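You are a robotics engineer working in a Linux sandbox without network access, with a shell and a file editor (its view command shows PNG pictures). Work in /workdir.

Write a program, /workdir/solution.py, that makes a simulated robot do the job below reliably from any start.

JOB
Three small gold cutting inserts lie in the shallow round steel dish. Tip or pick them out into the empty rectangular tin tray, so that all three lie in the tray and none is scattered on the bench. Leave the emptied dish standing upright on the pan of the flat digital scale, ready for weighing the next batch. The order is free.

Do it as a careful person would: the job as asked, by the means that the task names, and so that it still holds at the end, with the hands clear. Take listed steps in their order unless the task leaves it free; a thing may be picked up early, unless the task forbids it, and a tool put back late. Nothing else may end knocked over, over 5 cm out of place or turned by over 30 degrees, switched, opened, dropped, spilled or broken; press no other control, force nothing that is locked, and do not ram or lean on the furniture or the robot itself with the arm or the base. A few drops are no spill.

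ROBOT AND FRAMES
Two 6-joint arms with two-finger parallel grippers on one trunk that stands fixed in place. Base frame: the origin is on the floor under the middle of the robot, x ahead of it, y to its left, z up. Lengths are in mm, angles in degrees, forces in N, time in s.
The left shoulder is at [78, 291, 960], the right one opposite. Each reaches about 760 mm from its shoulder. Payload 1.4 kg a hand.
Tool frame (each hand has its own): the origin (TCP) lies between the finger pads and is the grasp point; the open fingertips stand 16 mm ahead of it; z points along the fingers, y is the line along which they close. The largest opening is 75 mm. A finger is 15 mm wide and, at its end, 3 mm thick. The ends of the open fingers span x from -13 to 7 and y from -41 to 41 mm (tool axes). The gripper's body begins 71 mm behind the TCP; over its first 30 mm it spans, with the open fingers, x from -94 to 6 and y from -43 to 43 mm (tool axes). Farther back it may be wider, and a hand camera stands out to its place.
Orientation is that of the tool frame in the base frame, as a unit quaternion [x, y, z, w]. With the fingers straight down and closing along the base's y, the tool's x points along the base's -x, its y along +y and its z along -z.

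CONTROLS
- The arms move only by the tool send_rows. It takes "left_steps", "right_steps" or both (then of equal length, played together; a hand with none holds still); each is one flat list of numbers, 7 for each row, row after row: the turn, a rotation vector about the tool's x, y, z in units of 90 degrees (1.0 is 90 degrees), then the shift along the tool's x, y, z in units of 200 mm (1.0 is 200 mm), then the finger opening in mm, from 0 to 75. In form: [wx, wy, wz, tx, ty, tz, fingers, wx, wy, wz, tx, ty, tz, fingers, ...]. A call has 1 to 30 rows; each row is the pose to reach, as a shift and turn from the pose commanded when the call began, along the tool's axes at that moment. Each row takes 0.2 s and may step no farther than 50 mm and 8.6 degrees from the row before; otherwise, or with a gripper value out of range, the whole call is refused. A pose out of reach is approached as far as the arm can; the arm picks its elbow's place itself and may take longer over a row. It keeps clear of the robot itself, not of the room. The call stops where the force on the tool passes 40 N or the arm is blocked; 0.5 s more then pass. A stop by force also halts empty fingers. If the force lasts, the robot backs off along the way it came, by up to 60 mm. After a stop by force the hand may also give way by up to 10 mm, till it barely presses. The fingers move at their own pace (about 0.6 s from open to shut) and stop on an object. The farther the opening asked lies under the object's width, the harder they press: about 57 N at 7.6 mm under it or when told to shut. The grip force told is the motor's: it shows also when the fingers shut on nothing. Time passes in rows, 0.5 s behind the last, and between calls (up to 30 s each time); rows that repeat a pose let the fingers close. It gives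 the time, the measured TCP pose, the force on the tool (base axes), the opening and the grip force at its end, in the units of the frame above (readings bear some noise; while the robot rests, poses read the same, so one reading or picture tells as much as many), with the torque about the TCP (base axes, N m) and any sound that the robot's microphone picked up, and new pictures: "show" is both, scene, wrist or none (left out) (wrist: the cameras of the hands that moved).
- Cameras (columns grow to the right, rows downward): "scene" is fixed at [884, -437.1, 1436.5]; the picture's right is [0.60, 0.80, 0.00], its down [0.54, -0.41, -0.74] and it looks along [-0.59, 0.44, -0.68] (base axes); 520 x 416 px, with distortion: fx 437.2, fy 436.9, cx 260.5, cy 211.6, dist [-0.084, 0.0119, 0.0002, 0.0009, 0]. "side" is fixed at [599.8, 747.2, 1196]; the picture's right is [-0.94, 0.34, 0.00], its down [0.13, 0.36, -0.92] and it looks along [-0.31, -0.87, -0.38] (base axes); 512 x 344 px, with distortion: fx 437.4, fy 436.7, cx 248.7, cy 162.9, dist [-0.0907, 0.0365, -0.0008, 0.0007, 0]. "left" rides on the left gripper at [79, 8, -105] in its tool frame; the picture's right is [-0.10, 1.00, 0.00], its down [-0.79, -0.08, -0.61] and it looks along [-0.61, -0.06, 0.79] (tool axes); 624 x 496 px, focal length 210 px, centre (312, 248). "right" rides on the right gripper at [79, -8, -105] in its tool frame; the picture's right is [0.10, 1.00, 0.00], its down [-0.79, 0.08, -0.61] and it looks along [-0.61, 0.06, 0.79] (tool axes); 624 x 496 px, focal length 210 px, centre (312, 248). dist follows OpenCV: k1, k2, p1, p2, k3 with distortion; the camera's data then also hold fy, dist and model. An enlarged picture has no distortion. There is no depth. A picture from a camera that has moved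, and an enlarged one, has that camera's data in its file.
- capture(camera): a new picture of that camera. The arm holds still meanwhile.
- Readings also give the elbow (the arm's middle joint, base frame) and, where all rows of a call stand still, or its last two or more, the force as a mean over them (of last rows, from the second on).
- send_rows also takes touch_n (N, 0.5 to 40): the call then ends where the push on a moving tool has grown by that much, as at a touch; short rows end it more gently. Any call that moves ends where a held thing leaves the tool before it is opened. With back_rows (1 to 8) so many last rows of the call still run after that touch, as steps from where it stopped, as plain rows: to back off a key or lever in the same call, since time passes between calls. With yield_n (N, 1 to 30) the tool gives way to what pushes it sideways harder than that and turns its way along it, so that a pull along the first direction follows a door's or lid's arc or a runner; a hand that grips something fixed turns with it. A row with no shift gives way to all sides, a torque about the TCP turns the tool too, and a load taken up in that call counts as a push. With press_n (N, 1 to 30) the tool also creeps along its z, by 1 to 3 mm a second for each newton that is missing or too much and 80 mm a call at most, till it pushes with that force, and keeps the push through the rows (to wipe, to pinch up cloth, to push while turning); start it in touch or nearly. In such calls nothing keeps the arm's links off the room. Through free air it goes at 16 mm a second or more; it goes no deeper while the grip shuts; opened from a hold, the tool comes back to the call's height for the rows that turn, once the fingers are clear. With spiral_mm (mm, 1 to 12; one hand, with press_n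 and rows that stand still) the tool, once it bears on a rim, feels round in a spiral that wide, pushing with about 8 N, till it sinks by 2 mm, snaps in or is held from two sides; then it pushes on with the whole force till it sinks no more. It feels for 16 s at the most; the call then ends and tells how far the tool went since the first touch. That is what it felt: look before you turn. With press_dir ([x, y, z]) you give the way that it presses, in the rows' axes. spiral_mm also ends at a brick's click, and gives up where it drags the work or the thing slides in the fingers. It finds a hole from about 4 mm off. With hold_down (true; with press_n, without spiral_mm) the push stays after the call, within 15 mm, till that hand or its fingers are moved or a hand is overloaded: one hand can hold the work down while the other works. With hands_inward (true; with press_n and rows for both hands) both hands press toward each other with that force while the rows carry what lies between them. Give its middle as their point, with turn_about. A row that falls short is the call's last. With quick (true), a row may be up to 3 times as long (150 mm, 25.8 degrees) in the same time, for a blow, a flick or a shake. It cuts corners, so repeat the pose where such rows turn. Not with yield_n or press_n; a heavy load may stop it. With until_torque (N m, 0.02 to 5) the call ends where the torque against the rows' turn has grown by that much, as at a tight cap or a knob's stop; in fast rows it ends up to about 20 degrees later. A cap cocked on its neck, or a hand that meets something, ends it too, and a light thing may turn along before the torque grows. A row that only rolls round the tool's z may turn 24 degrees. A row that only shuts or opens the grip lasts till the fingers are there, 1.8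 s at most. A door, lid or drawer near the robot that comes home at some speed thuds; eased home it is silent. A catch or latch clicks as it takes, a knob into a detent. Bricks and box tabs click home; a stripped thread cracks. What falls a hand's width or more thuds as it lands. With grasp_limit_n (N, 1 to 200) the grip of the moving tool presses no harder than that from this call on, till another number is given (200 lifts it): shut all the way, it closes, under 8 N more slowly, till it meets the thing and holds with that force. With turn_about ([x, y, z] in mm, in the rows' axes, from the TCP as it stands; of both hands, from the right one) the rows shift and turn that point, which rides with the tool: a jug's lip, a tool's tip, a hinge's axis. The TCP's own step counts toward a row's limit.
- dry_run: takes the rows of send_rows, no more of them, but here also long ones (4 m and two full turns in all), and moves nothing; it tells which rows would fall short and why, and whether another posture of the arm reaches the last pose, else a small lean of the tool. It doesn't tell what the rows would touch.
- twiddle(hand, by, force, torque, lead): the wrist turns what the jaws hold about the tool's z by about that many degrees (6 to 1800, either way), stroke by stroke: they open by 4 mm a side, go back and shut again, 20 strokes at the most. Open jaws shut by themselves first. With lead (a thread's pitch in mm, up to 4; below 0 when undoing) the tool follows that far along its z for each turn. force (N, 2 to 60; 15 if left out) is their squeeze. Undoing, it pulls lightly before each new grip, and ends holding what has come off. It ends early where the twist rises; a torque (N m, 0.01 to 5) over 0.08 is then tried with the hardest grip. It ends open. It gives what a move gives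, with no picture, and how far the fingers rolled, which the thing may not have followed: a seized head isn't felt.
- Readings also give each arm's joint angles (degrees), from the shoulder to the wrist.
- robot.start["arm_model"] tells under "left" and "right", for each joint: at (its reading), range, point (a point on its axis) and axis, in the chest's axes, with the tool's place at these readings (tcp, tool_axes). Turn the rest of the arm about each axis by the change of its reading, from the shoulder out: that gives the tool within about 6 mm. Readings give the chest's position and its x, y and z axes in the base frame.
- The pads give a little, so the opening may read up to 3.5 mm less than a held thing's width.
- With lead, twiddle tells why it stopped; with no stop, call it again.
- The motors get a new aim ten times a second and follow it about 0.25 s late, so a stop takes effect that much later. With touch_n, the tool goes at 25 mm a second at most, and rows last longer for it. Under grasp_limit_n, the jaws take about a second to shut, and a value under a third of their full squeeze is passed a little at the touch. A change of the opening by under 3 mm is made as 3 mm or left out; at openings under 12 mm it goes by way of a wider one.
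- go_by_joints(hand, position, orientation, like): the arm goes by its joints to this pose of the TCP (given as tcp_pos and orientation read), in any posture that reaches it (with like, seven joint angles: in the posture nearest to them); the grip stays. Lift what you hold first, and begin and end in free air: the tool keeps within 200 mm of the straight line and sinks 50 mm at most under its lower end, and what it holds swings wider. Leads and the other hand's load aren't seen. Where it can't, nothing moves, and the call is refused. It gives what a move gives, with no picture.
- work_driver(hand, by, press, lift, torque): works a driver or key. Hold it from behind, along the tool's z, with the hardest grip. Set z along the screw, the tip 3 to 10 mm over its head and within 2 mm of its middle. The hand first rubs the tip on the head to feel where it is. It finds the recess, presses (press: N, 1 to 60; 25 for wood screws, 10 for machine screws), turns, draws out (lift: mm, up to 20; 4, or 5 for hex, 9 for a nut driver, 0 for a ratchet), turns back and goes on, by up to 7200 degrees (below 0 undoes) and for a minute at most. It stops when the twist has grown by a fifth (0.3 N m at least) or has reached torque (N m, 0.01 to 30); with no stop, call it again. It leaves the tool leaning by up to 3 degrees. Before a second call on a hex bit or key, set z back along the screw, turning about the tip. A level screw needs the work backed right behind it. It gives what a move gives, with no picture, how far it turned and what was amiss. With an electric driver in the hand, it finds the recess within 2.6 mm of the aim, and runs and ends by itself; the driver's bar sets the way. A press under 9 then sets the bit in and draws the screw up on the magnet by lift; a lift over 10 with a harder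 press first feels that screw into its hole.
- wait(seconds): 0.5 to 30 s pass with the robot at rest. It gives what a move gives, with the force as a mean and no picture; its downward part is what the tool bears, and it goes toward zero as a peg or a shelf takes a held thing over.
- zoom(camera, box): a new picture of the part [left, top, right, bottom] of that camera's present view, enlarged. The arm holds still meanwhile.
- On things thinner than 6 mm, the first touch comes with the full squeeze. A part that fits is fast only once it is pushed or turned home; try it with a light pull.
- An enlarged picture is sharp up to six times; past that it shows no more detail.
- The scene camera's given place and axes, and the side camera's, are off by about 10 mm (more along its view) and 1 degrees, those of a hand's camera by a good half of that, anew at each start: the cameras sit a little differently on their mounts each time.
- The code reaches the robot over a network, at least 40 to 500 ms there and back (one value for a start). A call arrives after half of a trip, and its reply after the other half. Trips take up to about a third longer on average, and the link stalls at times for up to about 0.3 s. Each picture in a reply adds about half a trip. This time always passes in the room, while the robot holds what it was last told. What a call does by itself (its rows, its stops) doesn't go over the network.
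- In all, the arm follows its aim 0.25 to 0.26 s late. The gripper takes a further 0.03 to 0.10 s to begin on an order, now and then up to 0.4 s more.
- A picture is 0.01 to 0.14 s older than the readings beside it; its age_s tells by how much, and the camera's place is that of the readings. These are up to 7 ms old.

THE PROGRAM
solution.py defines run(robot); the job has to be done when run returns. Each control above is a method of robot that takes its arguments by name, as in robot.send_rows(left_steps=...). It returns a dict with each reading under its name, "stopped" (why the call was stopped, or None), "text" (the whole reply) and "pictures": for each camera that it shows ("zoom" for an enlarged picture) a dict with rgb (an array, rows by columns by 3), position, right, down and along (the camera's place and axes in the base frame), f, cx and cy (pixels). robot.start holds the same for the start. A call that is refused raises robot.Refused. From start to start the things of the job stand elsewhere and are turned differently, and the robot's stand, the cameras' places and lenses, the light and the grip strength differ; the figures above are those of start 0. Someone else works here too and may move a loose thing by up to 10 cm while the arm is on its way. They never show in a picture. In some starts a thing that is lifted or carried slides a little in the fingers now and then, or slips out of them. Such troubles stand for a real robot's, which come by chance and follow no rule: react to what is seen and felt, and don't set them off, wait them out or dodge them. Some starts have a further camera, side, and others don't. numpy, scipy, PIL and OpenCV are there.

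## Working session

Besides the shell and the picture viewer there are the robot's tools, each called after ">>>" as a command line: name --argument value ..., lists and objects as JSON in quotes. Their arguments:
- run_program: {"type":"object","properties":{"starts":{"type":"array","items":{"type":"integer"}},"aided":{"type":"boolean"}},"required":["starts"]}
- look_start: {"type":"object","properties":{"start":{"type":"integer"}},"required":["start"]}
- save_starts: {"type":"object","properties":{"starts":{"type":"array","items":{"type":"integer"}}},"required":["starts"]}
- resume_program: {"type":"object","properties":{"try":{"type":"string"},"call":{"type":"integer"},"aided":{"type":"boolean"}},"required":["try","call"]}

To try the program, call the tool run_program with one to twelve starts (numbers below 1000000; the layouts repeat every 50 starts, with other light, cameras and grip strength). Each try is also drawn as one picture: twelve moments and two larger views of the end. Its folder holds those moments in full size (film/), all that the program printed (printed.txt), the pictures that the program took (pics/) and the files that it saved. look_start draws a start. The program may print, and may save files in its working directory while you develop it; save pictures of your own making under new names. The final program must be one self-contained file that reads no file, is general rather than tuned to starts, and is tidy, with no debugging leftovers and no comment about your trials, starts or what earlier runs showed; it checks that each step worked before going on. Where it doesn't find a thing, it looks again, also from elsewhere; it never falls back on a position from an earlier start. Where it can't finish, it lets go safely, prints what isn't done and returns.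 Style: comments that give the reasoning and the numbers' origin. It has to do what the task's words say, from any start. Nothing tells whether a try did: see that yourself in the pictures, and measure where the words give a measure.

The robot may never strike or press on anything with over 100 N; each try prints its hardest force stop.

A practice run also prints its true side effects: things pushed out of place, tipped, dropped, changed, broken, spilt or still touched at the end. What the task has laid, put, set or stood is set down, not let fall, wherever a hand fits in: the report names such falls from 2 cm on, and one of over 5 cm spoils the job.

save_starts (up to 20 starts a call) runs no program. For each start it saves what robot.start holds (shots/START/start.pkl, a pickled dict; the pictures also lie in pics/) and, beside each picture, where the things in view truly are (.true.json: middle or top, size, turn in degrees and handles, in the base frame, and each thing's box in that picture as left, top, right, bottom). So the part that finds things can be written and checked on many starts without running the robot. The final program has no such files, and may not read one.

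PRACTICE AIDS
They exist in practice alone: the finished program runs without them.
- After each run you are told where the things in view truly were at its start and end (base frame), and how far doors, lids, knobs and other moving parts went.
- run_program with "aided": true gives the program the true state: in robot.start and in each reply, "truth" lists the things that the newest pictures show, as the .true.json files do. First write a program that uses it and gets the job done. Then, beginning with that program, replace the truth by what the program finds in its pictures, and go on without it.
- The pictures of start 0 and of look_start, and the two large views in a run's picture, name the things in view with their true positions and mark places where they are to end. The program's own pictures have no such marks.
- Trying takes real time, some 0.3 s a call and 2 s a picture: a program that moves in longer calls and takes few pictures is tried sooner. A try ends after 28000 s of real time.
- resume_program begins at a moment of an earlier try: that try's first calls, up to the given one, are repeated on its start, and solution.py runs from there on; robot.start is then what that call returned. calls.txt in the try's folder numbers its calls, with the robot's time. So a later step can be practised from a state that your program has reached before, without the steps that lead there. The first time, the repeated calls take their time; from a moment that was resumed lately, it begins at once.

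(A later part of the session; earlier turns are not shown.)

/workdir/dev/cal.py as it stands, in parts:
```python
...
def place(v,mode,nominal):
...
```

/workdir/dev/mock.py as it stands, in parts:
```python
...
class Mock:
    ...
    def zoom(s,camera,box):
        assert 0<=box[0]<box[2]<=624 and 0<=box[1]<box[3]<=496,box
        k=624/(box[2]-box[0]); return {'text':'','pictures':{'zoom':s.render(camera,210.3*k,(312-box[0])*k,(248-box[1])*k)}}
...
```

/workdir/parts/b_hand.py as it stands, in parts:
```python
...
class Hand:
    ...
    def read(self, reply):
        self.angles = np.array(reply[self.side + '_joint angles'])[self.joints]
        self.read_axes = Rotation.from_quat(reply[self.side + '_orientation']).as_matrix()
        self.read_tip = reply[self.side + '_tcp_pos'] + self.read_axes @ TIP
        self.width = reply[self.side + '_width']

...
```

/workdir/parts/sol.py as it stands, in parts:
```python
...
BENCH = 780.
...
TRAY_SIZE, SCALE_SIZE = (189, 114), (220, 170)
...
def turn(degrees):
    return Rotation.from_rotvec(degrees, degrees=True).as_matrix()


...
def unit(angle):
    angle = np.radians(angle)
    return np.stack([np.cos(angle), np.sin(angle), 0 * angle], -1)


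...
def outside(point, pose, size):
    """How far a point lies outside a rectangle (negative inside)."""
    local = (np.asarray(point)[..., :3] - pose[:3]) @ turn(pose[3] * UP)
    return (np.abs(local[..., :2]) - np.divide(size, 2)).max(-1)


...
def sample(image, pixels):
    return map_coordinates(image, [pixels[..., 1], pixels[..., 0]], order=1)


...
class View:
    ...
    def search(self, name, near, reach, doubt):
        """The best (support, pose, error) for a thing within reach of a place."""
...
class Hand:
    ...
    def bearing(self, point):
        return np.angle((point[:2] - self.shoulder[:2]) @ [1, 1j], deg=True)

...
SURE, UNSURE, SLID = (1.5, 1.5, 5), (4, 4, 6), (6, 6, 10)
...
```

```bash
cd /workdir; cat parts/c_job.py
```

```text
# ---------------------------------------------------------------- the job

INSERTS = 3
HOVER = BENCH + DISH_RIM + 22       # the tips clear the dish's rim even before their height is corrected
# Places to look at, in turn, until a thing is found; each view covers about 250 mm around its place.
LOOKOUTS = {
    'dish': [(480, 0), (560, -120), (560, 120), (380, -80), (380, 80)],
    'tray': [(450, -270), (560, -200), (350, -330), (520, -420), (400, -100)],
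    'scale': [(450, 200), (550, 130), (380, 280), (550, 300), (400, 60)],
}
# True outlines earn a support of 0.7 to 0.9; less for the scale, whose plate can mirror the bench's own tone.
LEAST_SUPPORT = {'dish': 0.68, 'tray': 0.62, 'scale': 0.56}
# The size of the error to expect in a view: tilt, tilt, height.
SURE, UNSURE, SLID = (1.5, 1.5, 5), (4, 4, 6), (6, 6, 10)


class Job:
    def __init__(self, robot):
        self.left, self.right = Hand(robot, 'left'), Hand(robot, 'right')
        self.poses, self.dish_up, self.dish_lifted = {}, UP, False
        self.pickup = None      # where the dish stood while it was emptied
        self.in_tray, self.on_pan = 0, False

    # ------------------------------------------------------------ looking

    def see(self, hand, view, name, near, reach):
        """Update a thing's pose, and the hand's own tilt and height, if the view shows it."""
        if name == 'dish' and self.dish_lifted:
            return self.see_dish(view, self.resting_places(near), reach, UNSURE)
        if name == 'scale':
            view.hide(self.dish_outline())
        support, pose, error = view.search(name, np.r_[near[:2], BENCH, near[3]], reach, SURE if hand.levelled else UNSURE)
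        if not hand.clarity or support < LEAST_SUPPORT[name]:
            return False
        hand.correct(view, error)
        self.poses[name] = pose
        return True

    def dish_outline(self):
        return np.vstack(SHAPES['dish'])[:, 0] @ tilted(self.dish_up).T + self.poses['dish'][:3]

    def resting_places(self, near):
        """How a dish that was let go may stand: on the bench, on the scale, or aslant over one of its edges."""
        level = [(np.r_[near[:2], z], UP) for z in (BENCH, BENCH + SCALE_TOP)]
        downhill = unit(self.poses['scale'][3] + np.arange(0, 360, 90))
        # With a foot of 45 mm radius over an 18 mm step, it leans by 12 to 28 degrees.
        return level + [(np.r_[near[:2], BENCH + 45 * sine], cosine * UP + sine * way)
                        for cosine, sine, _ in unit(np.array([15, 25])) for way in downhill]

    def resting_height(self, foot):
        return BENCH + np.interp(outside(foot, self.poses['scale'], SCALE_SIZE), [0, 45, 65], [SCALE_TOP, 9, 0])

    def see_dish(self, view, guesses, reach, doubt):
        """Update the dish's foot and tilt, if the view shows it near one of the guesses for them.

        A lower, farther dish looks much like a higher, nearer one, so a height that cannot be counts against a fit.
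        """
        support, foot, up = max((view.locate_dish(*guess, reach, doubt) for guess in guesses),
                                key=lambda fit: fit[0] - 0.005 * abs(fit[1][2] - self.resting_height(fit[1])))
        if support < 0.6:
            return False
        self.poses['dish'], self.dish_up = np.r_[foot, 0], up
        return True

    def inspect(self, hand, name, near):
        """An enlarged view of a thing, which settles its pose; None if the thing is not seen there."""
        view = hand.look(outline(name, near))
        return view if self.see(hand, view, name, near, 60) else None

    def find(self, hand, name):
        """Bring the camera over a thing, and give an enlarged view of it.

        Look where it was last seen, then all around, then once more with less trust in the hand's own tilt.
        """
        spots = [self.poses[name]] if name in self.poses else []
        spots += [np.array([x, y, BENCH, 0]) for x, y in LOOKOUTS[name]]
        for _ in range(2):
            for spot in spots:
                for _ in range(3):      # far from the spot looked at, part of it may be out of the picture
                    seen = self.see(hand, hand.overlook(spot, 120 if hand.holding else 220), name, spot, 250)
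                    before, spot = spot, self.poses[name] if seen else spot
                    if apart(spot, before) < 60:
                        break
                # Steel on steel may be too faint in the whole picture, so the enlarged one has the last word.
                if view := self.inspect(hand, name, spot):
                    return view
            hand.levelled = False
        raise Trouble(f'the {name} was not found')

    def inserts_in(self, name, view):
        pose = self.poses[name]
        if name == 'dish':
            return view.inserts(pose, 62, pose[2] + DISH_FLOOR)
        inserts = view.inserts(pose, 110, pose[2] + TRAY_FLOOR)
        return inserts[outside(inserts, pose, TRAY_SIZE) < -2]

    def survey(self, hand, name):
        return self.inserts_in(name, self.find(hand, name))

    # ------------------------------------------------------------ inserts

    def hidden_inserts(self):
        """What a steeper view shows in the dish: an insert may lie behind its near wall."""
        hand, dish = self.right, self.poses['dish']
        hand.overlook(dish[:3] + 100 * unit(hand.bearing(dish)), 160)
        return self.inserts_in('dish', self.inspect(hand, 'dish', dish) or self.find(hand, 'dish'))

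    def stray_inserts(self):
        """Search the bench along the way from the dish's first place to the tray, from several sides."""
        hand, tray = self.right, self.poses['tray']
        middle = (self.pickup + tray) / 2
        for spot in (middle, self.pickup, tray, middle + [120, 0, 0, 0], middle - [100, 0, 0, 0]):
            for glint in hand.overlook(spot, 160).inserts(spot, 170, BENCH):
                if outside(glint, tray, TRAY_SIZE) > -4:
                    close = hand.look(glint[:3] + 40 * unit(np.arange(0, 360, 90))).inserts(glint, 20, BENCH)
                    if len(close):
                        return close[:1]
        return []

    def insert_attitude(self, insert, others):
        """Tool axes that close on an insert's flats, clear of its neighbours and of walls."""
        hand, spot = self.right, insert[:3]

        def cost(heading):
            ends = spot + 16 * unit(heading + np.array([90, -90]))
            crowding = sum(np.maximum(16 - apart(ends, other), 0).sum() for other in others if apart(other, spot) > 8)
            if spot[2] > BENCH:     # the floor ends at 60 mm; the leaning fingers pass the rim 19 mm farther back
                crowding += np.maximum(apart(ends, self.poses['dish']) - 54, 0).sum()
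                crowding += np.maximum(apart(ends - 19 * unit(heading), self.poses['dish']) - 68, 0).sum()
            else:
                crowding += np.maximum(12 - outside(ends, self.poses['tray'], TRAY_SIZE), 0).sum()
            return abs((heading - insert[3] + 45) % 90 - 45) + 0.25 * abs(heading - hand.bearing(spot)) + 4 * crowding

        for heading in sorted(hand.bearing(spot) + np.arange(-60, 61, 5), key=cost)[:12]:
            for lean in range(20, 41, 2):
                if hand.reaches(np.r_[spot[:2], HOVER], attitude(heading, lean)):
                    return attitude(heading, lean)
        raise (DishOutOfReach if spot[2] > BENCH else Trouble)('an insert is out of reach')

    def hover_over(self, insert, inserts):
        """Bring the open fingers over one of these inserts. Gives its place as judged from there, or None."""
        hand = self.right
        for _ in range(3):
            hand.move(np.r_[insert[:2], HOVER], self.insert_attitude(insert, inserts), 28)
            if insert[2] > BENCH:
                in_dish = insert - np.r_[self.poses['dish'][:2], 0, 0]
                if not (view := self.inspect(hand, 'dish', self.poses['dish'])):
                    return None
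                inserts = self.inserts_in('dish', view)
                # From here the rim hides some 25 mm of the floor behind it; an insert there rides with the dish.
                if apart(in_dish, 25 * unit(hand.bearing(insert))) > 62:
                    inserts = [in_dish + np.r_[self.poses['dish'][:2], 0, 0], *inserts]
            else:
                inserts = hand.look(insert[:3] + 60 * unit(np.arange(0, 360, 90))).inserts(insert, 60, BENCH)
            if not len(inserts):
                return None
            insert = min(inserts, key=lambda i: apart(i, hand.tip))
            if apart(insert, hand.tip) < 12:
                return insert
        return None

    def pick(self, inserts):
        """Take one of these inserts. Gives whether it is held."""
        hand = self.right
        insert = self.hover_over(min(inserts, key=lambda i: apart(i, hand.shoulder)), inserts)
        if insert is None:
            return False
        # The tips' near corners touch first, with their middle 2 mm above the floor.
        spot = insert[:3] + 2 * UP
        for _ in range(3):
            if not hand.lower(spot):
                break
            hand.rise += spot[2] - hand.tip[2]
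            seen = hand.look(hand.tip + 30 * unit(np.arange(0, 360, 90))).inserts(hand.tip, 18, insert[2])
            if len(seen):       # else the near rim hides it, and the view from above has to do
                spot[:2] = min(seen, key=lambda i: apart(i, spot))[:2]
            # Pushed far by one finger, or nipped at a corner, an insert twists out of the 11 mm wide tips.
            across = (spot - hand.tip) @ hand.axes[:, 1]
            if abs(across) < 5 and apart(spot - across * hand.axes[:, 1], hand.tip) < 4:
                hand.grip(0, grasp_limit_n=20)
                if hand.width < 8:      # an insert reads 11 mm across its flats: this is a wall, or nothing
                    hand.grip(28)
                break
            hand.lift(spot[2] + 22)
        hand.lift(HOVER - 4)
        return hand.holding

    def lay_in_tray(self):
        """Carry the held insert to a free place in the tray and put it down there, unless it slips on the way."""
        hand = self.right
        slots = np.array([[x, y, TRAY_FLOOR + 2] for x in range(-45, 46, 15) for y in (-12, 0, 12)])
        spot = self.poses['tray'][:3]
        for _ in range(6):
            tip = np.r_[spot[:2], BENCH + 48]       # low, so that a slip is a short fall
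            hand.move(tip, hand.leaning(tip))
            if not hand.holding:
                return
            inserts = self.inserts_in('tray', self.inspect(hand, 'tray', self.poses['tray']) or self.find(hand, 'tray'))
            # Near the tray's middle, with room for the fingers beside the inserts that are there.
            free = placed(slots, self.poses['tray'])
            room = np.min([apart(free, other) for other in inserts] + [np.full(len(free), 28)], 0)
            spot = free[np.argmax(room - 0.1 * apart(free, self.poses['tray']) - 0.05 * apart(free, hand.tip))]
            if apart(spot, hand.tip) < 20:
                if hand.lower(spot) or not hand.holding:
                    self.in_tray += hand.holding
                    return hand.release(22)
                hand.lift(HOVER)
        raise Trouble('an insert could not be set down in the tray')

    def empty_dish(self):
        """Move inserts from the dish to the tray until none is seen in the dish, and count those in the tray."""
        hand = self.right
        for _ in range(12):
            inserts, self.pickup = self.survey(hand, 'dish'), self.poses['dish']
            if not len(inserts) or 'tray' not in self.poses:
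                self.in_tray = len(self.survey(hand, 'tray'))
            if not len(inserts) and self.in_tray < INSERTS:
                inserts = self.hidden_inserts()
            if not len(inserts):
                return
            if self.pick(inserts):
                self.lay_in_tray()
        raise Trouble('an insert could not be taken out of the dish')

    def gather_strays(self):
        """Fetch inserts that slipped onto the bench. This comes last: the dish would hide them or be in the way."""
        hand = self.right
        for _ in range(8):
            self.in_tray = len(self.survey(hand, 'tray'))
            if self.in_tray >= INSERTS or not len(inserts := self.stray_inserts()):
                return
            if self.pick(inserts):
                self.lay_in_tray()
        raise Trouble('an insert could not be picked off the bench')

    # ------------------------------------------------------------ dish

    def pan(self):
        return placed(np.array([PAN_OFFSET, 0, SCALE_TOP]), self.poses['scale'])

    def wall(self, heading, above=0):
        """The place on the dish's wall to pinch: on a heading's left, 17 mm under the rim."""
        return self.poses['dish'][:3] + tilted(self.dish_up) @ (68 * unit(heading + 90) + (DISH_RIM - 17 + above) * UP)

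    def wall_attitude(self, hand):
        """Heading and tool axes for the pinch, with elbow room left for the lift.

        Beside the dish, the lean that reach calls for runs along the wall; the cant follows the wall's flare.
        """
        for heading in hand.bearing(self.poses['dish']) + np.array([7, 20, 35]):
            for lean in range(20, 45, 2):
                axes = tilted(self.dish_up) @ attitude(heading, lean, -10)
                if hand.reaches(self.wall(heading, 45), axes, elbow=62):
                    return heading, axes
        raise DishOutOfReach('the dish is out of reach')

    def follow_dish(self, hand, reach, doubt):
        return self.see_dish(hand.look(self.dish_outline()), [(self.poses['dish'], self.dish_up)], reach, doubt)

    def take_dish(self, hand):
        """Pinch the dish's wall. Gives whether it is held."""
        for _ in range(3):
            heading, axes = self.wall_attitude(hand)
            hand.move(self.wall(heading, 45), axes, 36)
            if not self.follow_dish(hand, 60, (4, 4, 10)):
                return False
            if apart(self.wall(heading, 45), hand.tip) < 12:
                break
        else:
            return False
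        # Stop just over the rim first. The jaws have 17 mm of room on either side of the wall.
        for above, slack in ((20, 0), (0, 4), (0, 6), (0, 10)):
            hand.shift(self.wall(heading, above) - hand.tip)
            if not self.follow_dish(hand, 30, SURE):
                break
            if np.linalg.norm(self.wall(heading) - hand.tip) < slack:
                hand.grip(0, grasp_limit_n=200)
                break
        if not hand.holding:
            hand.release(36)
        return hand.holding

    def move_dish(self, hand, by, swing=np.eye(3)):
        """Move the hand, and see how the dish hangs in it then: it droops by 8 degrees, and may slide or slip out."""
        foot, up = (self.poses['dish'][:3] - hand.tip) @ hand.axes, self.dish_up @ hand.axes
        hand.shift(by, swing, 10, False)
        self.poses['dish'], self.dish_up = np.r_[hand.tip + hand.axes @ foot, 0], hand.axes @ up
        return hand.holding and self.follow_dish(hand, 30, SLID)

    def steer_dish(self, hand, goal, slack, swing=np.eye(3)):
        """Bring the held dish's foot to a goal, level. Gives whether it is seen there."""
        for _ in range(4):
            swing = swing @ tilted(self.dish_up).T
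            if not self.move_dish(hand, goal - swing @ (self.poses['dish'][:3] - hand.tip) - hand.tip, swing):
                return False
            dish, swing = self.poses['dish'], np.eye(3)
            if apart(dish, goal) < slack and abs(dish[2] - goal[2]) < 6 and apart(self.dish_up, UP) < 0.06:
                return True
        return False

    def scale_still_there(self, hand):
        """Check past the held dish, and refine the scale's pose. In place it earns 0.75 or more, moved under 0.6."""
        view = hand.look()
        view.hide(self.dish_outline())
        support, pose, error = view.confirm('scale', self.poses['scale'], SURE)
        if support < 0.65:
            return False
        hand.correct(view, error)
        self.poses['scale'] = pose
        return True

    def carry_to_pan(self, hand, wary):
        """Bring the held dish just over the pan. Gives whether it got there."""
        self.dish_lifted, start = True, self.poses['dish']
        height = BENCH + SCALE_TOP + 18     # clear of the scale, yet a slip is a fall of under 5 cm
        if not (self.move_dish(hand, 35 * UP) and self.steer_dish(hand, np.r_[start[:2], height], 25)):
            return False
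        # 45 mm short of the pan, the camera sees the scale's near end, and the foot is not yet over the button.
        way = hand.bearing(self.pan())
        swing = turn((way - hand.bearing(start)) * UP)
        if not self.steer_dish(hand, np.r_[self.pan()[:2], height] - 45 * unit(way), 25, swing):
            return False
        if not self.scale_still_there(hand) and wary:
            self.steer_dish(hand, np.r_[start[:2], height], 25, swing.T)
            return False
        return self.steer_dish(hand, np.r_[self.pan()[:2], height - 5], 8)

    def set_dish_down(self, hand, spot):
        """Lower the dish until it is borne: where that is expected, or else on the bench."""
        grip = hand.tip - self.poses['dish'][:3]
        for z in (self.resting_height(spot), BENCH):
            if hand.holding and hand.press < 3:
                hand.lower(np.r_[spot[:2], z] + grip)
        hand.release(36)

    def see_dish_on_pan(self, hand):
        """Find dish and scale anew. If they are close, judge both from the same place."""
        self.find(hand, 'dish')
        self.find(hand, 'scale')
        if apart(self.poses['dish'], self.pan()) < 60:
            self.follow_dish(hand, 30, SURE)
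        self.on_pan = apart(self.poses['dish'], self.pan()) < 20
        return self.on_pan

    def stand_dish_on_pan(self):
        hand = self.left
        self.see_dish_on_pan(hand)
        for attempt in range(10):
            if self.take_dish(hand):
                # If the scale cannot be made out past the dish time after time, the view from above has to do.
                arrived = self.carry_to_pan(hand, wary=attempt < 3)
                self.set_dish_down(hand, self.pan() if arrived else self.poses['dish'])
            if self.see_dish_on_pan(hand):
                return
        raise Trouble('the dish could not be set on the pan')

    def draw_dish_nearer(self, hand):
        """Slide the dish over the bench, clear of tray and scale, to where both hands reach it."""
        self.find(hand, 'dish')
        if hand is self.left:
            self.find(hand, 'scale')
        if self.take_dish(hand):
            dish = self.poses['dish'][:3]
            shifts = (np.arange(0, 121, 20)[:, None, None] * unit(np.arange(0, 360, 10))).reshape(-1, 3)
            ways = dish + np.linspace(0, 1, 7)[:, None, None] * shifts
            room = np.minimum(*(outside(ways, self.poses[name], size) for name, size in (('tray', TRAY_SIZE), ('scale', SCALE_SIZE))))
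            reach = np.maximum(apart(ways[-1], self.left.shoulder), apart(ways[-1], self.right.shoulder))
            clear = room.min(0) >= min(room[0, 0], 90)      # the rim's 73 mm and the finger outside it
            hand.shift(shifts[clear][reach[clear].argmin()], pace=5, fine=False)
            hand.release(36)

    # ------------------------------------------------------------ the whole

    def work(self, step, hand, other):
        """Do a step with one hand. If the dish was put too far from it, the other hand helps."""
        try:
            step()
        except DishOutOfReach:
            hand.park()
            self.draw_dish_nearer(other)
            other.park()
            step()
        hand.park()

    def do(self):
        self.left.park()
        self.work(self.empty_dish, self.right, self.left)
        self.work(self.stand_dish_on_pan, self.left, self.right)
        if self.in_tray < INSERTS:
            self.gather_strays()
            self.right.park()


def run(robot):
    job = Job(robot)
    try:
        job.do()
    except (Trouble, robot.Refused) as trouble:
        print('Stopped:', trouble)
        for hand in (job.left, job.right):
            hand.park()
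    if job.in_tray < INSERTS:
        print(f'Not done: only {job.in_tray} of the {INSERTS} inserts are in the tray.')
    if not job.on_pan:
        print('Not done: the dish was not seen standing on the pan.')
```

```bash
cd /workdir; cp -r parts parts_bak_021; awk 'length > 120 {print FILENAME": "FNR": "length": "$0}' parts/a_vision.py parts/b_hand.py parts/c_job.py
python3 - <<'E'
import ast,re,collections
src=open('/workdir/solution.py').read()
t=ast.parse(src)
defs=set()
for n in ast.walk(t):
    if isinstance(n,(ast.FunctionDef,ast.ClassDef)): defs.add(n.name)
    if isinstance(n,ast.Attribute) and isinstance(n.ctx,ast.Store): defs.add(n.attr)
    if isinstance(n,ast.Name) and isinstance(n.ctx,ast.Store): defs.add(n.id)
    if isinstance(n,ast.alias): defs.add(n.asname or n.name)
loads=collections.Counter()
for n in ast.walk(t):
    if isinstance(n,ast.Name) and isinstance(n.ctx,ast.Load): loads[n.id]+=1
    if isinstance(n,ast.Attribute) and isinstance(n.ctx,ast.Load): loads[n.attr]+=1
print('never loaded:',[d for d in defs if not loads[d]])
# per function unused locals/args
for f in ast.walk(t):
    if isinstance(f,ast.FunctionDef):
        st={n.id for n in ast.walk(f) if isinstance(n,ast.Name) and isinstance(n.ctx,ast.Store)}|{a.arg for a in f.args.args}
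        ld={n.id for n in ast.walk(f) if isinstance(n,ast.Name) and isinstance(n.ctx,ast.Load)}
        u=st-ld-{'_','self'}
        if u: print(f.name,u)
E
```

```text
parts/a_vision.py: 210: 125:             shifts = best + np.stack(np.meshgrid(ticks, ticks, 2 * ticks[abs(ticks) < 0.7 * span]), -1).reshape(-1, 3) @ axes
parts/a_vision.py: 250: 127:             return across, (sample(self.edges, ends[:, :1] + offsets[..., None] * across[:, None]) / normal[:, None] ** 2).real
parts/b_hand.py: 58: 128:         for axis, point, step in zip(self.joint_axes, self.joint_points, turn(self.joint_axes * (angles - self.home)[:, None])):
parts/b_hand.py: 75: 123:             angles = np.clip(angles + step * min(1, 20 / np.abs(step).max()), self.limits[:, 0] + 2, self.limits[:, 1] - 2)
parts/b_hand.py: 194: 124:             picture = self.robot.zoom(camera=self.side, box=[int(v) for v in (*corner, *corner + size)])['pictures']['zoom']
parts/b_hand.py: 200: 126:         tip = np.r_[self.shoulder[:2], BENCH + height] + np.clip(distance - 0.6 * height, 230, 470) * unit(self.bearing(spot))
parts/c_job.py: 33: 123:         support, pose, error = view.search(name, np.r_[near[:2], BENCH, near[3]], reach, SURE if hand.levelled else UNSURE)
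parts/c_job.py: 367: 134:             room = np.minimum(*(outside(ways, self.poses[name], size) for name, size in (('tray', TRAY_SIZE), ('scale', SCALE_SIZE))))
never loaded: ['__init__', '_', 'run']
```

```bash
cd /workdir; python3 - <<'E'
def sub(f, a, b):
    s=open(f).read()
    assert s.count(a)==1,(f,a,s.count(a))
    open(f,'w').write(s.replace(a,b))
A,B,C='parts/a_vision.py','parts/b_hand.py','parts/c_job.py'
sub(A,"""            shifts = best + np.stack(np.meshgrid(ticks, ticks, 2 * ticks[abs(ticks) < 0.7 * span]), -1).reshape(-1, 3) @ axes
""","""            depths = 2 * ticks[abs(ticks) < 0.7 * span]
            shifts = best + np.stack(np.meshgrid(ticks, ticks, depths), -1).reshape(-1, 3) @ axes
""")
sub(A,"""            return across, (sample(self.edges, ends[:, :1] + offsets[..., None] * across[:, None]) / normal[:, None] ** 2).real
""","""            edges = sample(self.edges, ends[:, :1] + offsets[..., None] * across[:, None])
            return across, (edges / normal[:, None] ** 2).real
""")
sub(B,"""        for axis, point, step in zip(self.joint_axes, self.joint_points, turn(self.joint_axes * (angles - self.home)[:, None])):
""","""        steps = turn(self.joint_axes * (angles - self.home)[:, None])
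        for axis, point, step in zip(self.joint_axes, self.joint_points, steps):
""")
sub(B,"""            angles = np.clip(angles + step * min(1, 20 / np.abs(step).max()), self.limits[:, 0] + 2, self.limits[:, 1] - 2)
""","""            step *= min(1, 20 / np.abs(step).max())
            angles = np.clip(angles + step, self.limits[:, 0] + 2, self.limits[:, 1] - 2)
""")
sub(B,"""            picture = self.robot.zoom(camera=self.side, box=[int(v) for v in (*corner, *corner + size)])['pictures']['zoom']
""","""            box = [int(edge) for edge in (*corner, *corner + size)]
            picture = self.robot.zoom(camera=self.side, box=box)['pictures']['zoom']
""")
sub(B,"""        tip = np.r_[self.shoulder[:2], BENCH + height] + np.clip(distance - 0.6 * height, 230, 470) * unit(self.bearing(spot))
""","""        way_out = np.clip(distance - 0.6 * height, 230, 470) * unit(self.bearing(spot))
        tip = np.r_[self.shoulder[:2], BENCH + height] + way_out
""")
sub(C,"""        support, pose, error = view.search(name, np.r_[near[:2], BENCH, near[3]], reach, SURE if hand.levelled else UNSURE)
""","""        doubt = SURE if hand.levelled else UNSURE
        support, pose, error = view.search(name, np.r_[near[:2], BENCH, near[3]], reach, doubt)
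""")
sub(C,"""            room = np.minimum(*(outside(ways, self.poses[name], size) for name, size in (('tray', TRAY_SIZE), ('scale', SCALE_SIZE))))
""","""            room = np.minimum(outside(ways, self.poses['tray'], TRAY_SIZE),
                              outside(ways, self.poses['scale'], SCALE_SIZE))
""")
sub(C,"""# Places to look at, in turn, until a thing is found; each view covers about 250 mm around its place.
""","""# Search patterns: where the camera is pointed, in turn, until a thing is seen. Each view takes in about 250 mm
# around its place, so a pattern sweeps the part of the bench that the hand in charge can reach.
""")
sub(C,"In place it earns 0.75 or more, moved under 0.6.","In place it earns 0.7 or more, moved under 0.6.")
E
sh dev/build.sh; awk 'length > 120' parts/sol.py; cd /tmp && timeout 550 python3 /workdir/dev/mock.py 0 2>&1 | tail -15; cd /workdir; sh dev/build.sh final; wc -l solution.py; grep -n -i -E "debug|truth|open\(|print" solution.py
```

```text
== 0
calls 144 cpu 44 picks 3 takes 1 stops 0

tray [True, True, True] dish-pan [-1.   1.9  0. ] ['dish grip 68.29062181858782 25.184677854974893', 'dish falls 0 tilt [0.1 0.3]']
962 solution.py
956:        print('Stopped:', trouble)
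960:        print(f'Not done: only {job.in_tray} of the {INSERTS} inserts are in the tray.')
962:        print('Not done: the dish was not seen standing on the pan.')
```

>>> run_program --starts '[31003,31017,31023,31026,31034,31039]' --aided false

```text
start 31003: the program ran to its end; ended at 264 s after 163 calls; force stops 0; side effects: none; picture: runs/022_start31003/film.png
truly, at the start (base frame, mm): carbide turning insert middle [415.0, 2.0, 796.0], turned -90.0 degrees; tin tray top [446.0, -345.0, 783.0], turned -179.0 degrees; carbide turning insert middle [415.0, -42.0, 796.0], turned -90.0 degrees; carbide turning insert middle [454.0, -20.0, 796.0], turned -90.0 degrees; steel parts dish middle [430.0, -20.0, 801.0], turned -90.0 degrees; parts scale pan top [418.0, 180.0, 798.0], turned -90.0 degrees; parts scale tare button middle [314.0, 125.0, 799.0], slid to -0.0 (shut 0.0, open 2.0); parts scale middle [400.0, 180.0, 789.0], turned -90.0 degrees; tin tray middle [446.0, -345.0, 789.0], turned -179.0 degrees; 5 mm twist drill bit middle [575.0, 230.0, 833.0], turned -145.0 degrees; drill stand middle [575.0, 200.0, 800.0], turned -90.0 degrees; centre punch middle [650.0, -230.0, 785.0], turned -22.0 degrees; 4 mm twist drill bit middle [575.0, 260.0, 827.0], turned 90.0 degrees
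truly, at the end (base frame, mm): carbide turning insert middle [418.0, -351.0, 786.0], turned -147.0 degrees; tin tray top [446.0, -348.0, 783.0], turned -179.0 degrees; carbide turning insert middle [444.0, -351.0, 786.0], turned -147.0 degrees; carbide turning insert middle [478.0, -347.0, 786.0], turned -144.0 degrees; steel parts dish middle [424.0, 175.0, 819.0], turned -65.0 degrees; parts scale pan top [418.0, 180.0, 798.0], turned -90.0 degrees; tin tray middle [446.0, -348.0, 789.0], turned -179.0 degrees; parts scale middle [400.0, 180.0, 789.0], turned -90.0 degrees; parts scale tare button middle [314.0, 125.0, 799.0], slid to -0.0 (shut 0.0, open 2.0); flat steel bar middle [535.0, 400.0, 782.0], turned -85.0 degrees; 4 mm twist drill bit middle [575.0, 260.0, 827.0], turned 90.0 degrees; 5 mm twist drill bit middle [575.0, 230.0, 833.0], turned -145.0 degrees; drill stand middle [575.0, 200.0, 800.0], turned -90.0 degrees; cut-off axle rod middle [505.0, -600.0, 786.0], turned -87.0 degrees; cut-off bolt middle [549.0, -598.0, 785.0], turned -70.0 degrees; centre punch middle [650.0, -230.0, 785.0], turned -22.0 degrees
truly, parts that move: parts scale tare button slides from 0 (shut) to 2 (open) mm: -0 at the start, -0 to -0 on the way, -0 at the end; caliper slider slides from 0 (shut) to 140 (open) mm: 0 at the start, 0 to 0 on the way, 0 at the end

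start 31017: the program ran to its end; ended at 235 s after 150 calls; force stops 0; side effects: none; picture: runs/022_start31017/film.png
truly, at the start (base frame, mm): carbide turning insert middle [465.0, 52.0, 796.0], turned -90.0 degrees; tin tray top [504.0, -266.0, 783.0], turned 34.0 degrees; carbide turning insert middle [465.0, 8.0, 796.0], turned -90.0 degrees; carbide turning insert middle [504.0, 30.0, 796.0], turned -90.0 degrees; steel parts dish middle [480.0, 30.0, 801.0], turned -90.0 degrees; parts scale pan top [468.0, 230.0, 798.0], turned -90.0 degrees; parts scale tare button middle [364.0, 175.0, 799.0], slid to -0.0 (shut 0.0, open 2.0); parts scale middle [450.0, 230.0, 789.0], turned -90.0 degrees; tin tray middle [504.0, -266.0, 789.0], turned 34.0 degrees; 5 mm twist drill bit middle [625.0, 280.0, 833.0], turned -145.0 degrees; drill stand middle [625.0, 250.0, 800.0], turned -90.0 degrees; 4 mm twist drill bit middle [625.0, 310.0, 827.0], turned 90.0 degrees
truly, at the end (base frame, mm): carbide turning insert middle [534.0, -250.0, 786.0], turned -133.0 degrees; tin tray top [504.0, -267.0, 783.0], turned 34.0 degrees; carbide turning insert middle [504.0, -271.0, 786.0], turned -134.0 degrees; carbide turning insert middle [476.0, -287.0, 786.0], turned -136.0 degrees; steel parts dish middle [473.0, 229.0, 819.0], turned -71.0 degrees; parts scale pan top [468.0, 230.0, 798.0], turned -90.0 degrees; parts scale tare button middle [364.0, 175.0, 799.0], slid to -0.0 (shut 0.0, open 2.0); parts scale middle [450.0, 230.0, 789.0], turned -90.0 degrees; tin tray middle [504.0, -267.0, 789.0], turned 34.0 degrees; flat steel bar middle [585.0, 450.0, 782.0], turned -85.0 degrees; 4 mm twist drill bit middle [625.0, 310.0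, 827.0], turned 90.0 degrees; 5 mm twist drill bit middle [625.0, 280.0, 833.0], turned -145.0 degrees; cut-off axle rod middle [555.0, -550.0, 786.0], turned -87.0 degrees; drill stand middle [625.0, 250.0, 800.0], turned -90.0 degrees; cut-off bolt middle [599.0, -548.0, 785.0], turned -70.0 degrees
truly, parts that move: parts scale tare button slides from 0 (shut) to 2 (open) mm: -0 at the start, -0 to -0 on the way, -0 at the end; caliper slider slides from 0 (shut) to 140 (open) mm: 0 at the start, 0 to 0 on the way, 0 at the end; left tool rest slides from 0 (shut) to 14 (open) mm: 0 at the start, 0 to 0 on the way, 0 at the end

start 31023: the program ran to its end; ended at 265 s after 160 calls; force stops 0; side effects: none; picture: runs/022_start31023/film.png
truly, at the start (base frame, mm): carbide turning insert middle [515.0, -48.0, 796.0], turned -90.0 degrees; tin tray top [554.0, -277.0, 783.0], turned -90.0 degrees; carbide turning insert middle [515.0, -92.0, 796.0], turned -90.0 degrees; carbide turning insert middle [554.0, -70.0, 796.0], turned -90.0 degrees; steel parts dish middle [530.0, -70.0, 801.0], turned -90.0 degrees; parts scale pan top [518.0, 130.0, 798.0], turned -90.0 degrees; parts scale tare button middle [414.0, 75.0, 799.0], slid to -0.0 (shut 0.0, open 2.0); tin tray middle [554.0, -277.0, 789.0], turned -90.0 degrees; parts scale middle [500.0, 130.0, 789.0], turned -90.0 degrees
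truly, at the end (base frame, mm): carbide turning insert middle [550.0, -308.0, 786.0], turned -144.0 degrees; tin tray top [554.0, -277.0, 783.0], turned -90.0 degrees; carbide turning insert middle [545.0, -279.0, 786.0], turned -140.0 degrees; carbide turning insert middle [554.0, -247.0, 786.0], turned -136.0 degrees; steel parts dish middle [524.0, 124.0, 819.0], turned -77.0 degrees; parts scale pan top [518.0, 130.0, 798.0], turned -90.0 degrees; tin tray middle [554.0, -277.0, 789.0], turned -90.0 degrees; parts scale tare button middle [414.0, 75.0, 799.0], slid to -0.0 (shut 0.0, open 2.0); parts scale middle [500.0, 130.0, 789.0], turned -90.0 degrees; flat steel bar middle [635.0, 350.0, 782.0], turned -85.0 degrees; vice jaw middle [335.0, 750.0, 850.0], slid to 0.0 (shut 0.0, open 80.0); vice screw bar middle [260.0, 750.0, 826.0], turned to 0.0 degrees (shut 0.0, open 200.0); 4 mm twist drill bit middle [675.0, 210.0, 827.0], turned 90.0 degrees; 5 mm twist drill bit middle [675.0, 180.0, 833.0], turned -145.0 degrees
truly, parts that move: parts scale tare button slides from 0 (shut) to 2 (open) mm: -0 at the start, -0 to -0 on the way, -0 at the end; vice jaw slides from 0 (shut) to 80 (open) mm: 0 at the start, 0 to 0 on the way, 0 at the end; vice screw bar turns from 0 (shut) to 200 (open) degrees: 0 at the start, 0 to 0 on the way, 0 at the end; caliper slider slides from 0 (shut) to 140 (open) mm: 0 at the start, 0 to 0 on the way, 0 at the end; left tool rest slides from 0 (shut) to 14 (open) mm: 0 at the start, 0 to 0 on the way, 0 at the end

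start 31026: the program ran to its end; ended at 303 s after 182 calls; force stops 0; side effects: none; picture: runs/022_start31026/film.png
truly, at the start (base frame, mm): carbide turning insert middle [465.0, -48.0, 796.0], turned -90.0 degrees; tin tray top [416.0, -340.0, 783.0], turned 70.0 degrees; carbide turning insert middle [465.0, -92.0, 796.0], turned -90.0 degrees; carbide turning insert middle [504.0, -70.0, 796.0], turned -90.0 degrees; steel parts dish middle [480.0, -70.0, 801.0], turned -90.0 degrees; parts scale pan top [468.0, 130.0, 798.0], turned -90.0 degrees; parts scale tare button middle [364.0, 75.0, 799.0], slid to -0.0 (shut 0.0, open 2.0); tin tray middle [416.0, -340.0, 789.0], turned 70.0 degrees; parts scale middle [450.0, 130.0, 789.0], turned -90.0 degrees; 5 mm twist drill bit middle [625.0, 180.0, 833.0], turned -145.0 degrees; drill stand middle [625.0, 150.0, 800.0], turned -90.0 degrees; 4 mm twist drill bit middle [625.0, 210.0, 827.0], turned 90.0 degrees; centre punch middle [700.0, -281.0, 785.0], turned -22.0 degrees
truly, at the end (base frame, mm): carbide turning insert middle [423.0, -311.0, 786.0], turned -144.0 degrees; tin tray top [416.0, -340.0, 783.0], turned 70.0 degrees; carbide turning insert middle [409.0, -340.0, 786.0], turned -148.0 degrees; carbide turning insert middle [409.0, -370.0, 786.0], turned -154.0 degrees; steel parts dish middle [474.0, 131.0, 819.0], turned -68.0 degrees; parts scale pan top [468.0, 130.0, 798.0], turned -90.0 degrees; tin tray middle [416.0, -340.0, 789.0], turned 70.0 degrees; parts scale middle [450.0, 130.0, 789.0], turned -90.0 degrees; parts scale tare button middle [364.0, 75.0, 799.0], slid to -0.0 (shut 0.0, open 2.0); flat steel bar middle [585.0, 350.0, 782.0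], turned -85.0 degrees; 4 mm twist drill bit middle [625.0, 210.0, 827.0], turned 90.0 degrees; 5 mm twist drill bit middle [625.0, 180.0, 833.0], turned -145.0 degrees; drill stand middle [625.0, 150.0, 800.0], turned -90.0 degrees; vice screw bar middle [210.0, 750.0, 826.0], turned to 0.0 degrees (shut 0.0, open 200.0)
truly, parts that move: parts scale tare button slides from 0 (shut) to 2 (open) mm: -0 at the start, -0 to -0 on the way, -0 at the end; vice screw bar turns from 0 (shut) to 200 (open) degrees: 0 at the start, 0 to 0 on the way, 0 at the end; vice jaw slides from 0 (shut) to 80 (open) mm: 0 at the start, 0 to 0 on the way, 0 at the end; caliper slider slides from 0 (shut) to 140 (open) mm: 0 at the start, 0 to 0 on the way, 0 at the end

start 31034: the program ran to its end; ended at 273 s after 152 calls; force stops 0; side effects: none; picture: runs/022_start31034/film.png
truly, at the start (base frame, mm): carbide turning insert middle [465.0, 2.0, 796.0], turned -90.0 degrees; tin tray top [535.0, -305.0, 783.0], turned -100.0 degrees; carbide turning insert middle [465.0, -42.0, 796.0], turned -90.0 degrees; carbide turning insert middle [504.0, -20.0, 796.0], turned -90.0 degrees; steel parts dish middle [480.0, -20.0, 801.0], turned -90.0 degrees; parts scale pan top [468.0, 180.0, 798.0], turned -90.0 degrees; parts scale tare button middle [364.0, 125.0, 799.0], slid to -0.0 (shut 0.0, open 2.0); parts scale middle [450.0, 180.0, 789.0], turned -90.0 degrees; tin tray middle [535.0, -305.0, 789.0], turned -100.0 degrees; 5 mm twist drill bit middle [625.0, 230.0, 833.0], turned -145.0 degrees; drill stand middle [625.0, 200.0, 800.0], turned -90.0 degrees; 4 mm twist drill bit middle [625.0, 260.0, 827.0], turned 90.0 degrees
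truly, at the end (base frame, mm): carbide turning insert middle [539.0, -276.0, 786.0], turned -138.0 degrees; tin tray top [535.0, -305.0, 783.0], turned -100.0 degrees; carbide turning insert middle [536.0, -306.0, 786.0], turned -141.0 degrees; carbide turning insert middle [530.0, -336.0, 786.0], turned -144.0 degrees; steel parts dish middle [474.0, 176.0, 819.0], turned -72.0 degrees; parts scale pan top [468.0, 180.0, 798.0], turned -90.0 degrees; parts scale tare button middle [364.0, 125.0, 799.0], slid to -0.0 (shut 0.0, open 2.0); parts scale middle [450.0, 180.0, 789.0], turned -90.0 degrees; tin tray middle [535.0, -305.0, 789.0], turned -100.0 degrees; flat steel bar middle [585.0, 400.0, 782.0], turned -85.0 degrees; 4 mm twist drill bit middle [625.0, 260.0, 827.0], turned 90.0 degrees; 5 mm twist drill bit middle [625.0, 230.0, 833.0], turned -145.0 degrees; drill stand middle [625.0, 200.0, 800.0], turned -90.0 degrees; cut-off axle rod middle [555.0, -600.0, 786.0], turned -87.0 degrees; cut-off bolt middle [599.0, -598.0, 785.0], turned -70.0 degrees
truly, parts that move: parts scale tare button slides from 0 (shut) to 2 (open) mm: -0 at the start, -0 to -0 on the way, -0 at the end; caliper slider slides from 0 (shut) to 140 (open) mm: 0 at the start, 0 to 0 on the way, 0 at the end; left tool rest slides from 0 (shut) to 14 (open) mm: 0 at the start, 0 to 0 on the way, 0 at the end; left eye shield turns from 0 (shut) to 95 (open) degrees: -0 at the start, -0 to -0 on the way, -0 at the end

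start 31039: the program ran to its end; ended at 247 s after 144 calls; force stops 0; side effects: none; picture: runs/022_start31039/film.png
truly, at the start (base frame, mm): carbide turning insert middle [465.0, 2.0, 796.0], turned -90.0 degrees; tin tray top [453.0, -229.0, 783.0], turned 55.0 degrees; carbide turning insert middle [465.0, -42.0, 796.0], turned -90.0 degrees; carbide turning insert middle [504.0, -20.0, 796.0], turned -90.0 degrees; steel parts dish middle [480.0, -20.0, 801.0], turned -90.0 degrees; parts scale pan top [468.0, 180.0, 798.0], turned -90.0 degrees; parts scale tare button middle [364.0, 125.0, 799.0], slid to -0.0 (shut 0.0, open 2.0); parts scale middle [450.0, 180.0, 789.0], turned -90.0 degrees; tin tray middle [453.0, -229.0, 789.0], turned 55.0 degrees; 5 mm twist drill bit middle [625.0, 230.0, 833.0], turned -145.0 degrees; drill stand middle [625.0, 200.0, 800.0], turned -90.0 degrees; flat steel bar middle [585.0, 400.0, 782.0], turned -85.0 degrees
truly, at the end (base frame, mm): carbide turning insert middle [433.0, -256.0, 786.0], turned -133.0 degrees; tin tray top [453.0, -229.0, 783.0], turned 55.0 degrees; carbide turning insert middle [450.0, -231.0, 786.0], turned -129.0 degrees; carbide turning insert middle [468.0, -206.0, 786.0], turned -127.0 degrees; steel parts dish middle [475.0, 174.0, 819.0], turned -75.0 degrees; parts scale pan top [468.0, 180.0, 798.0], turned -90.0 degrees; tin tray middle [453.0, -229.0, 789.0], turned 55.0 degrees; parts scale tare button middle [364.0, 125.0, 799.0], slid to -0.0 (shut 0.0, open 2.0); parts scale middle [450.0, 180.0, 789.0], turned -90.0 degrees; flat steel bar middle [585.0, 400.0, 782.0], turned -85.0 degrees; 4 mm twist drill bit middle [625.0, 260.0, 827.0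], turned 90.0 degrees; 5 mm twist drill bit middle [625.0, 230.0, 833.0], turned -145.0 degrees; drill stand middle [625.0, 200.0, 800.0], turned -90.0 degrees; cut-off axle rod middle [555.0, -600.0, 786.0], turned -87.0 degrees; cut-off bolt middle [599.0, -598.0, 785.0], turned -70.0 degrees
truly, parts that move: parts scale tare button slides from 0 (shut) to 2 (open) mm: -0 at the start, -0 to -0 on the way, -0 at the end; caliper slider slides from 0 (shut) to 140 (open) mm: 0 at the start, 0 to 0 on the way, 0 at the end
```

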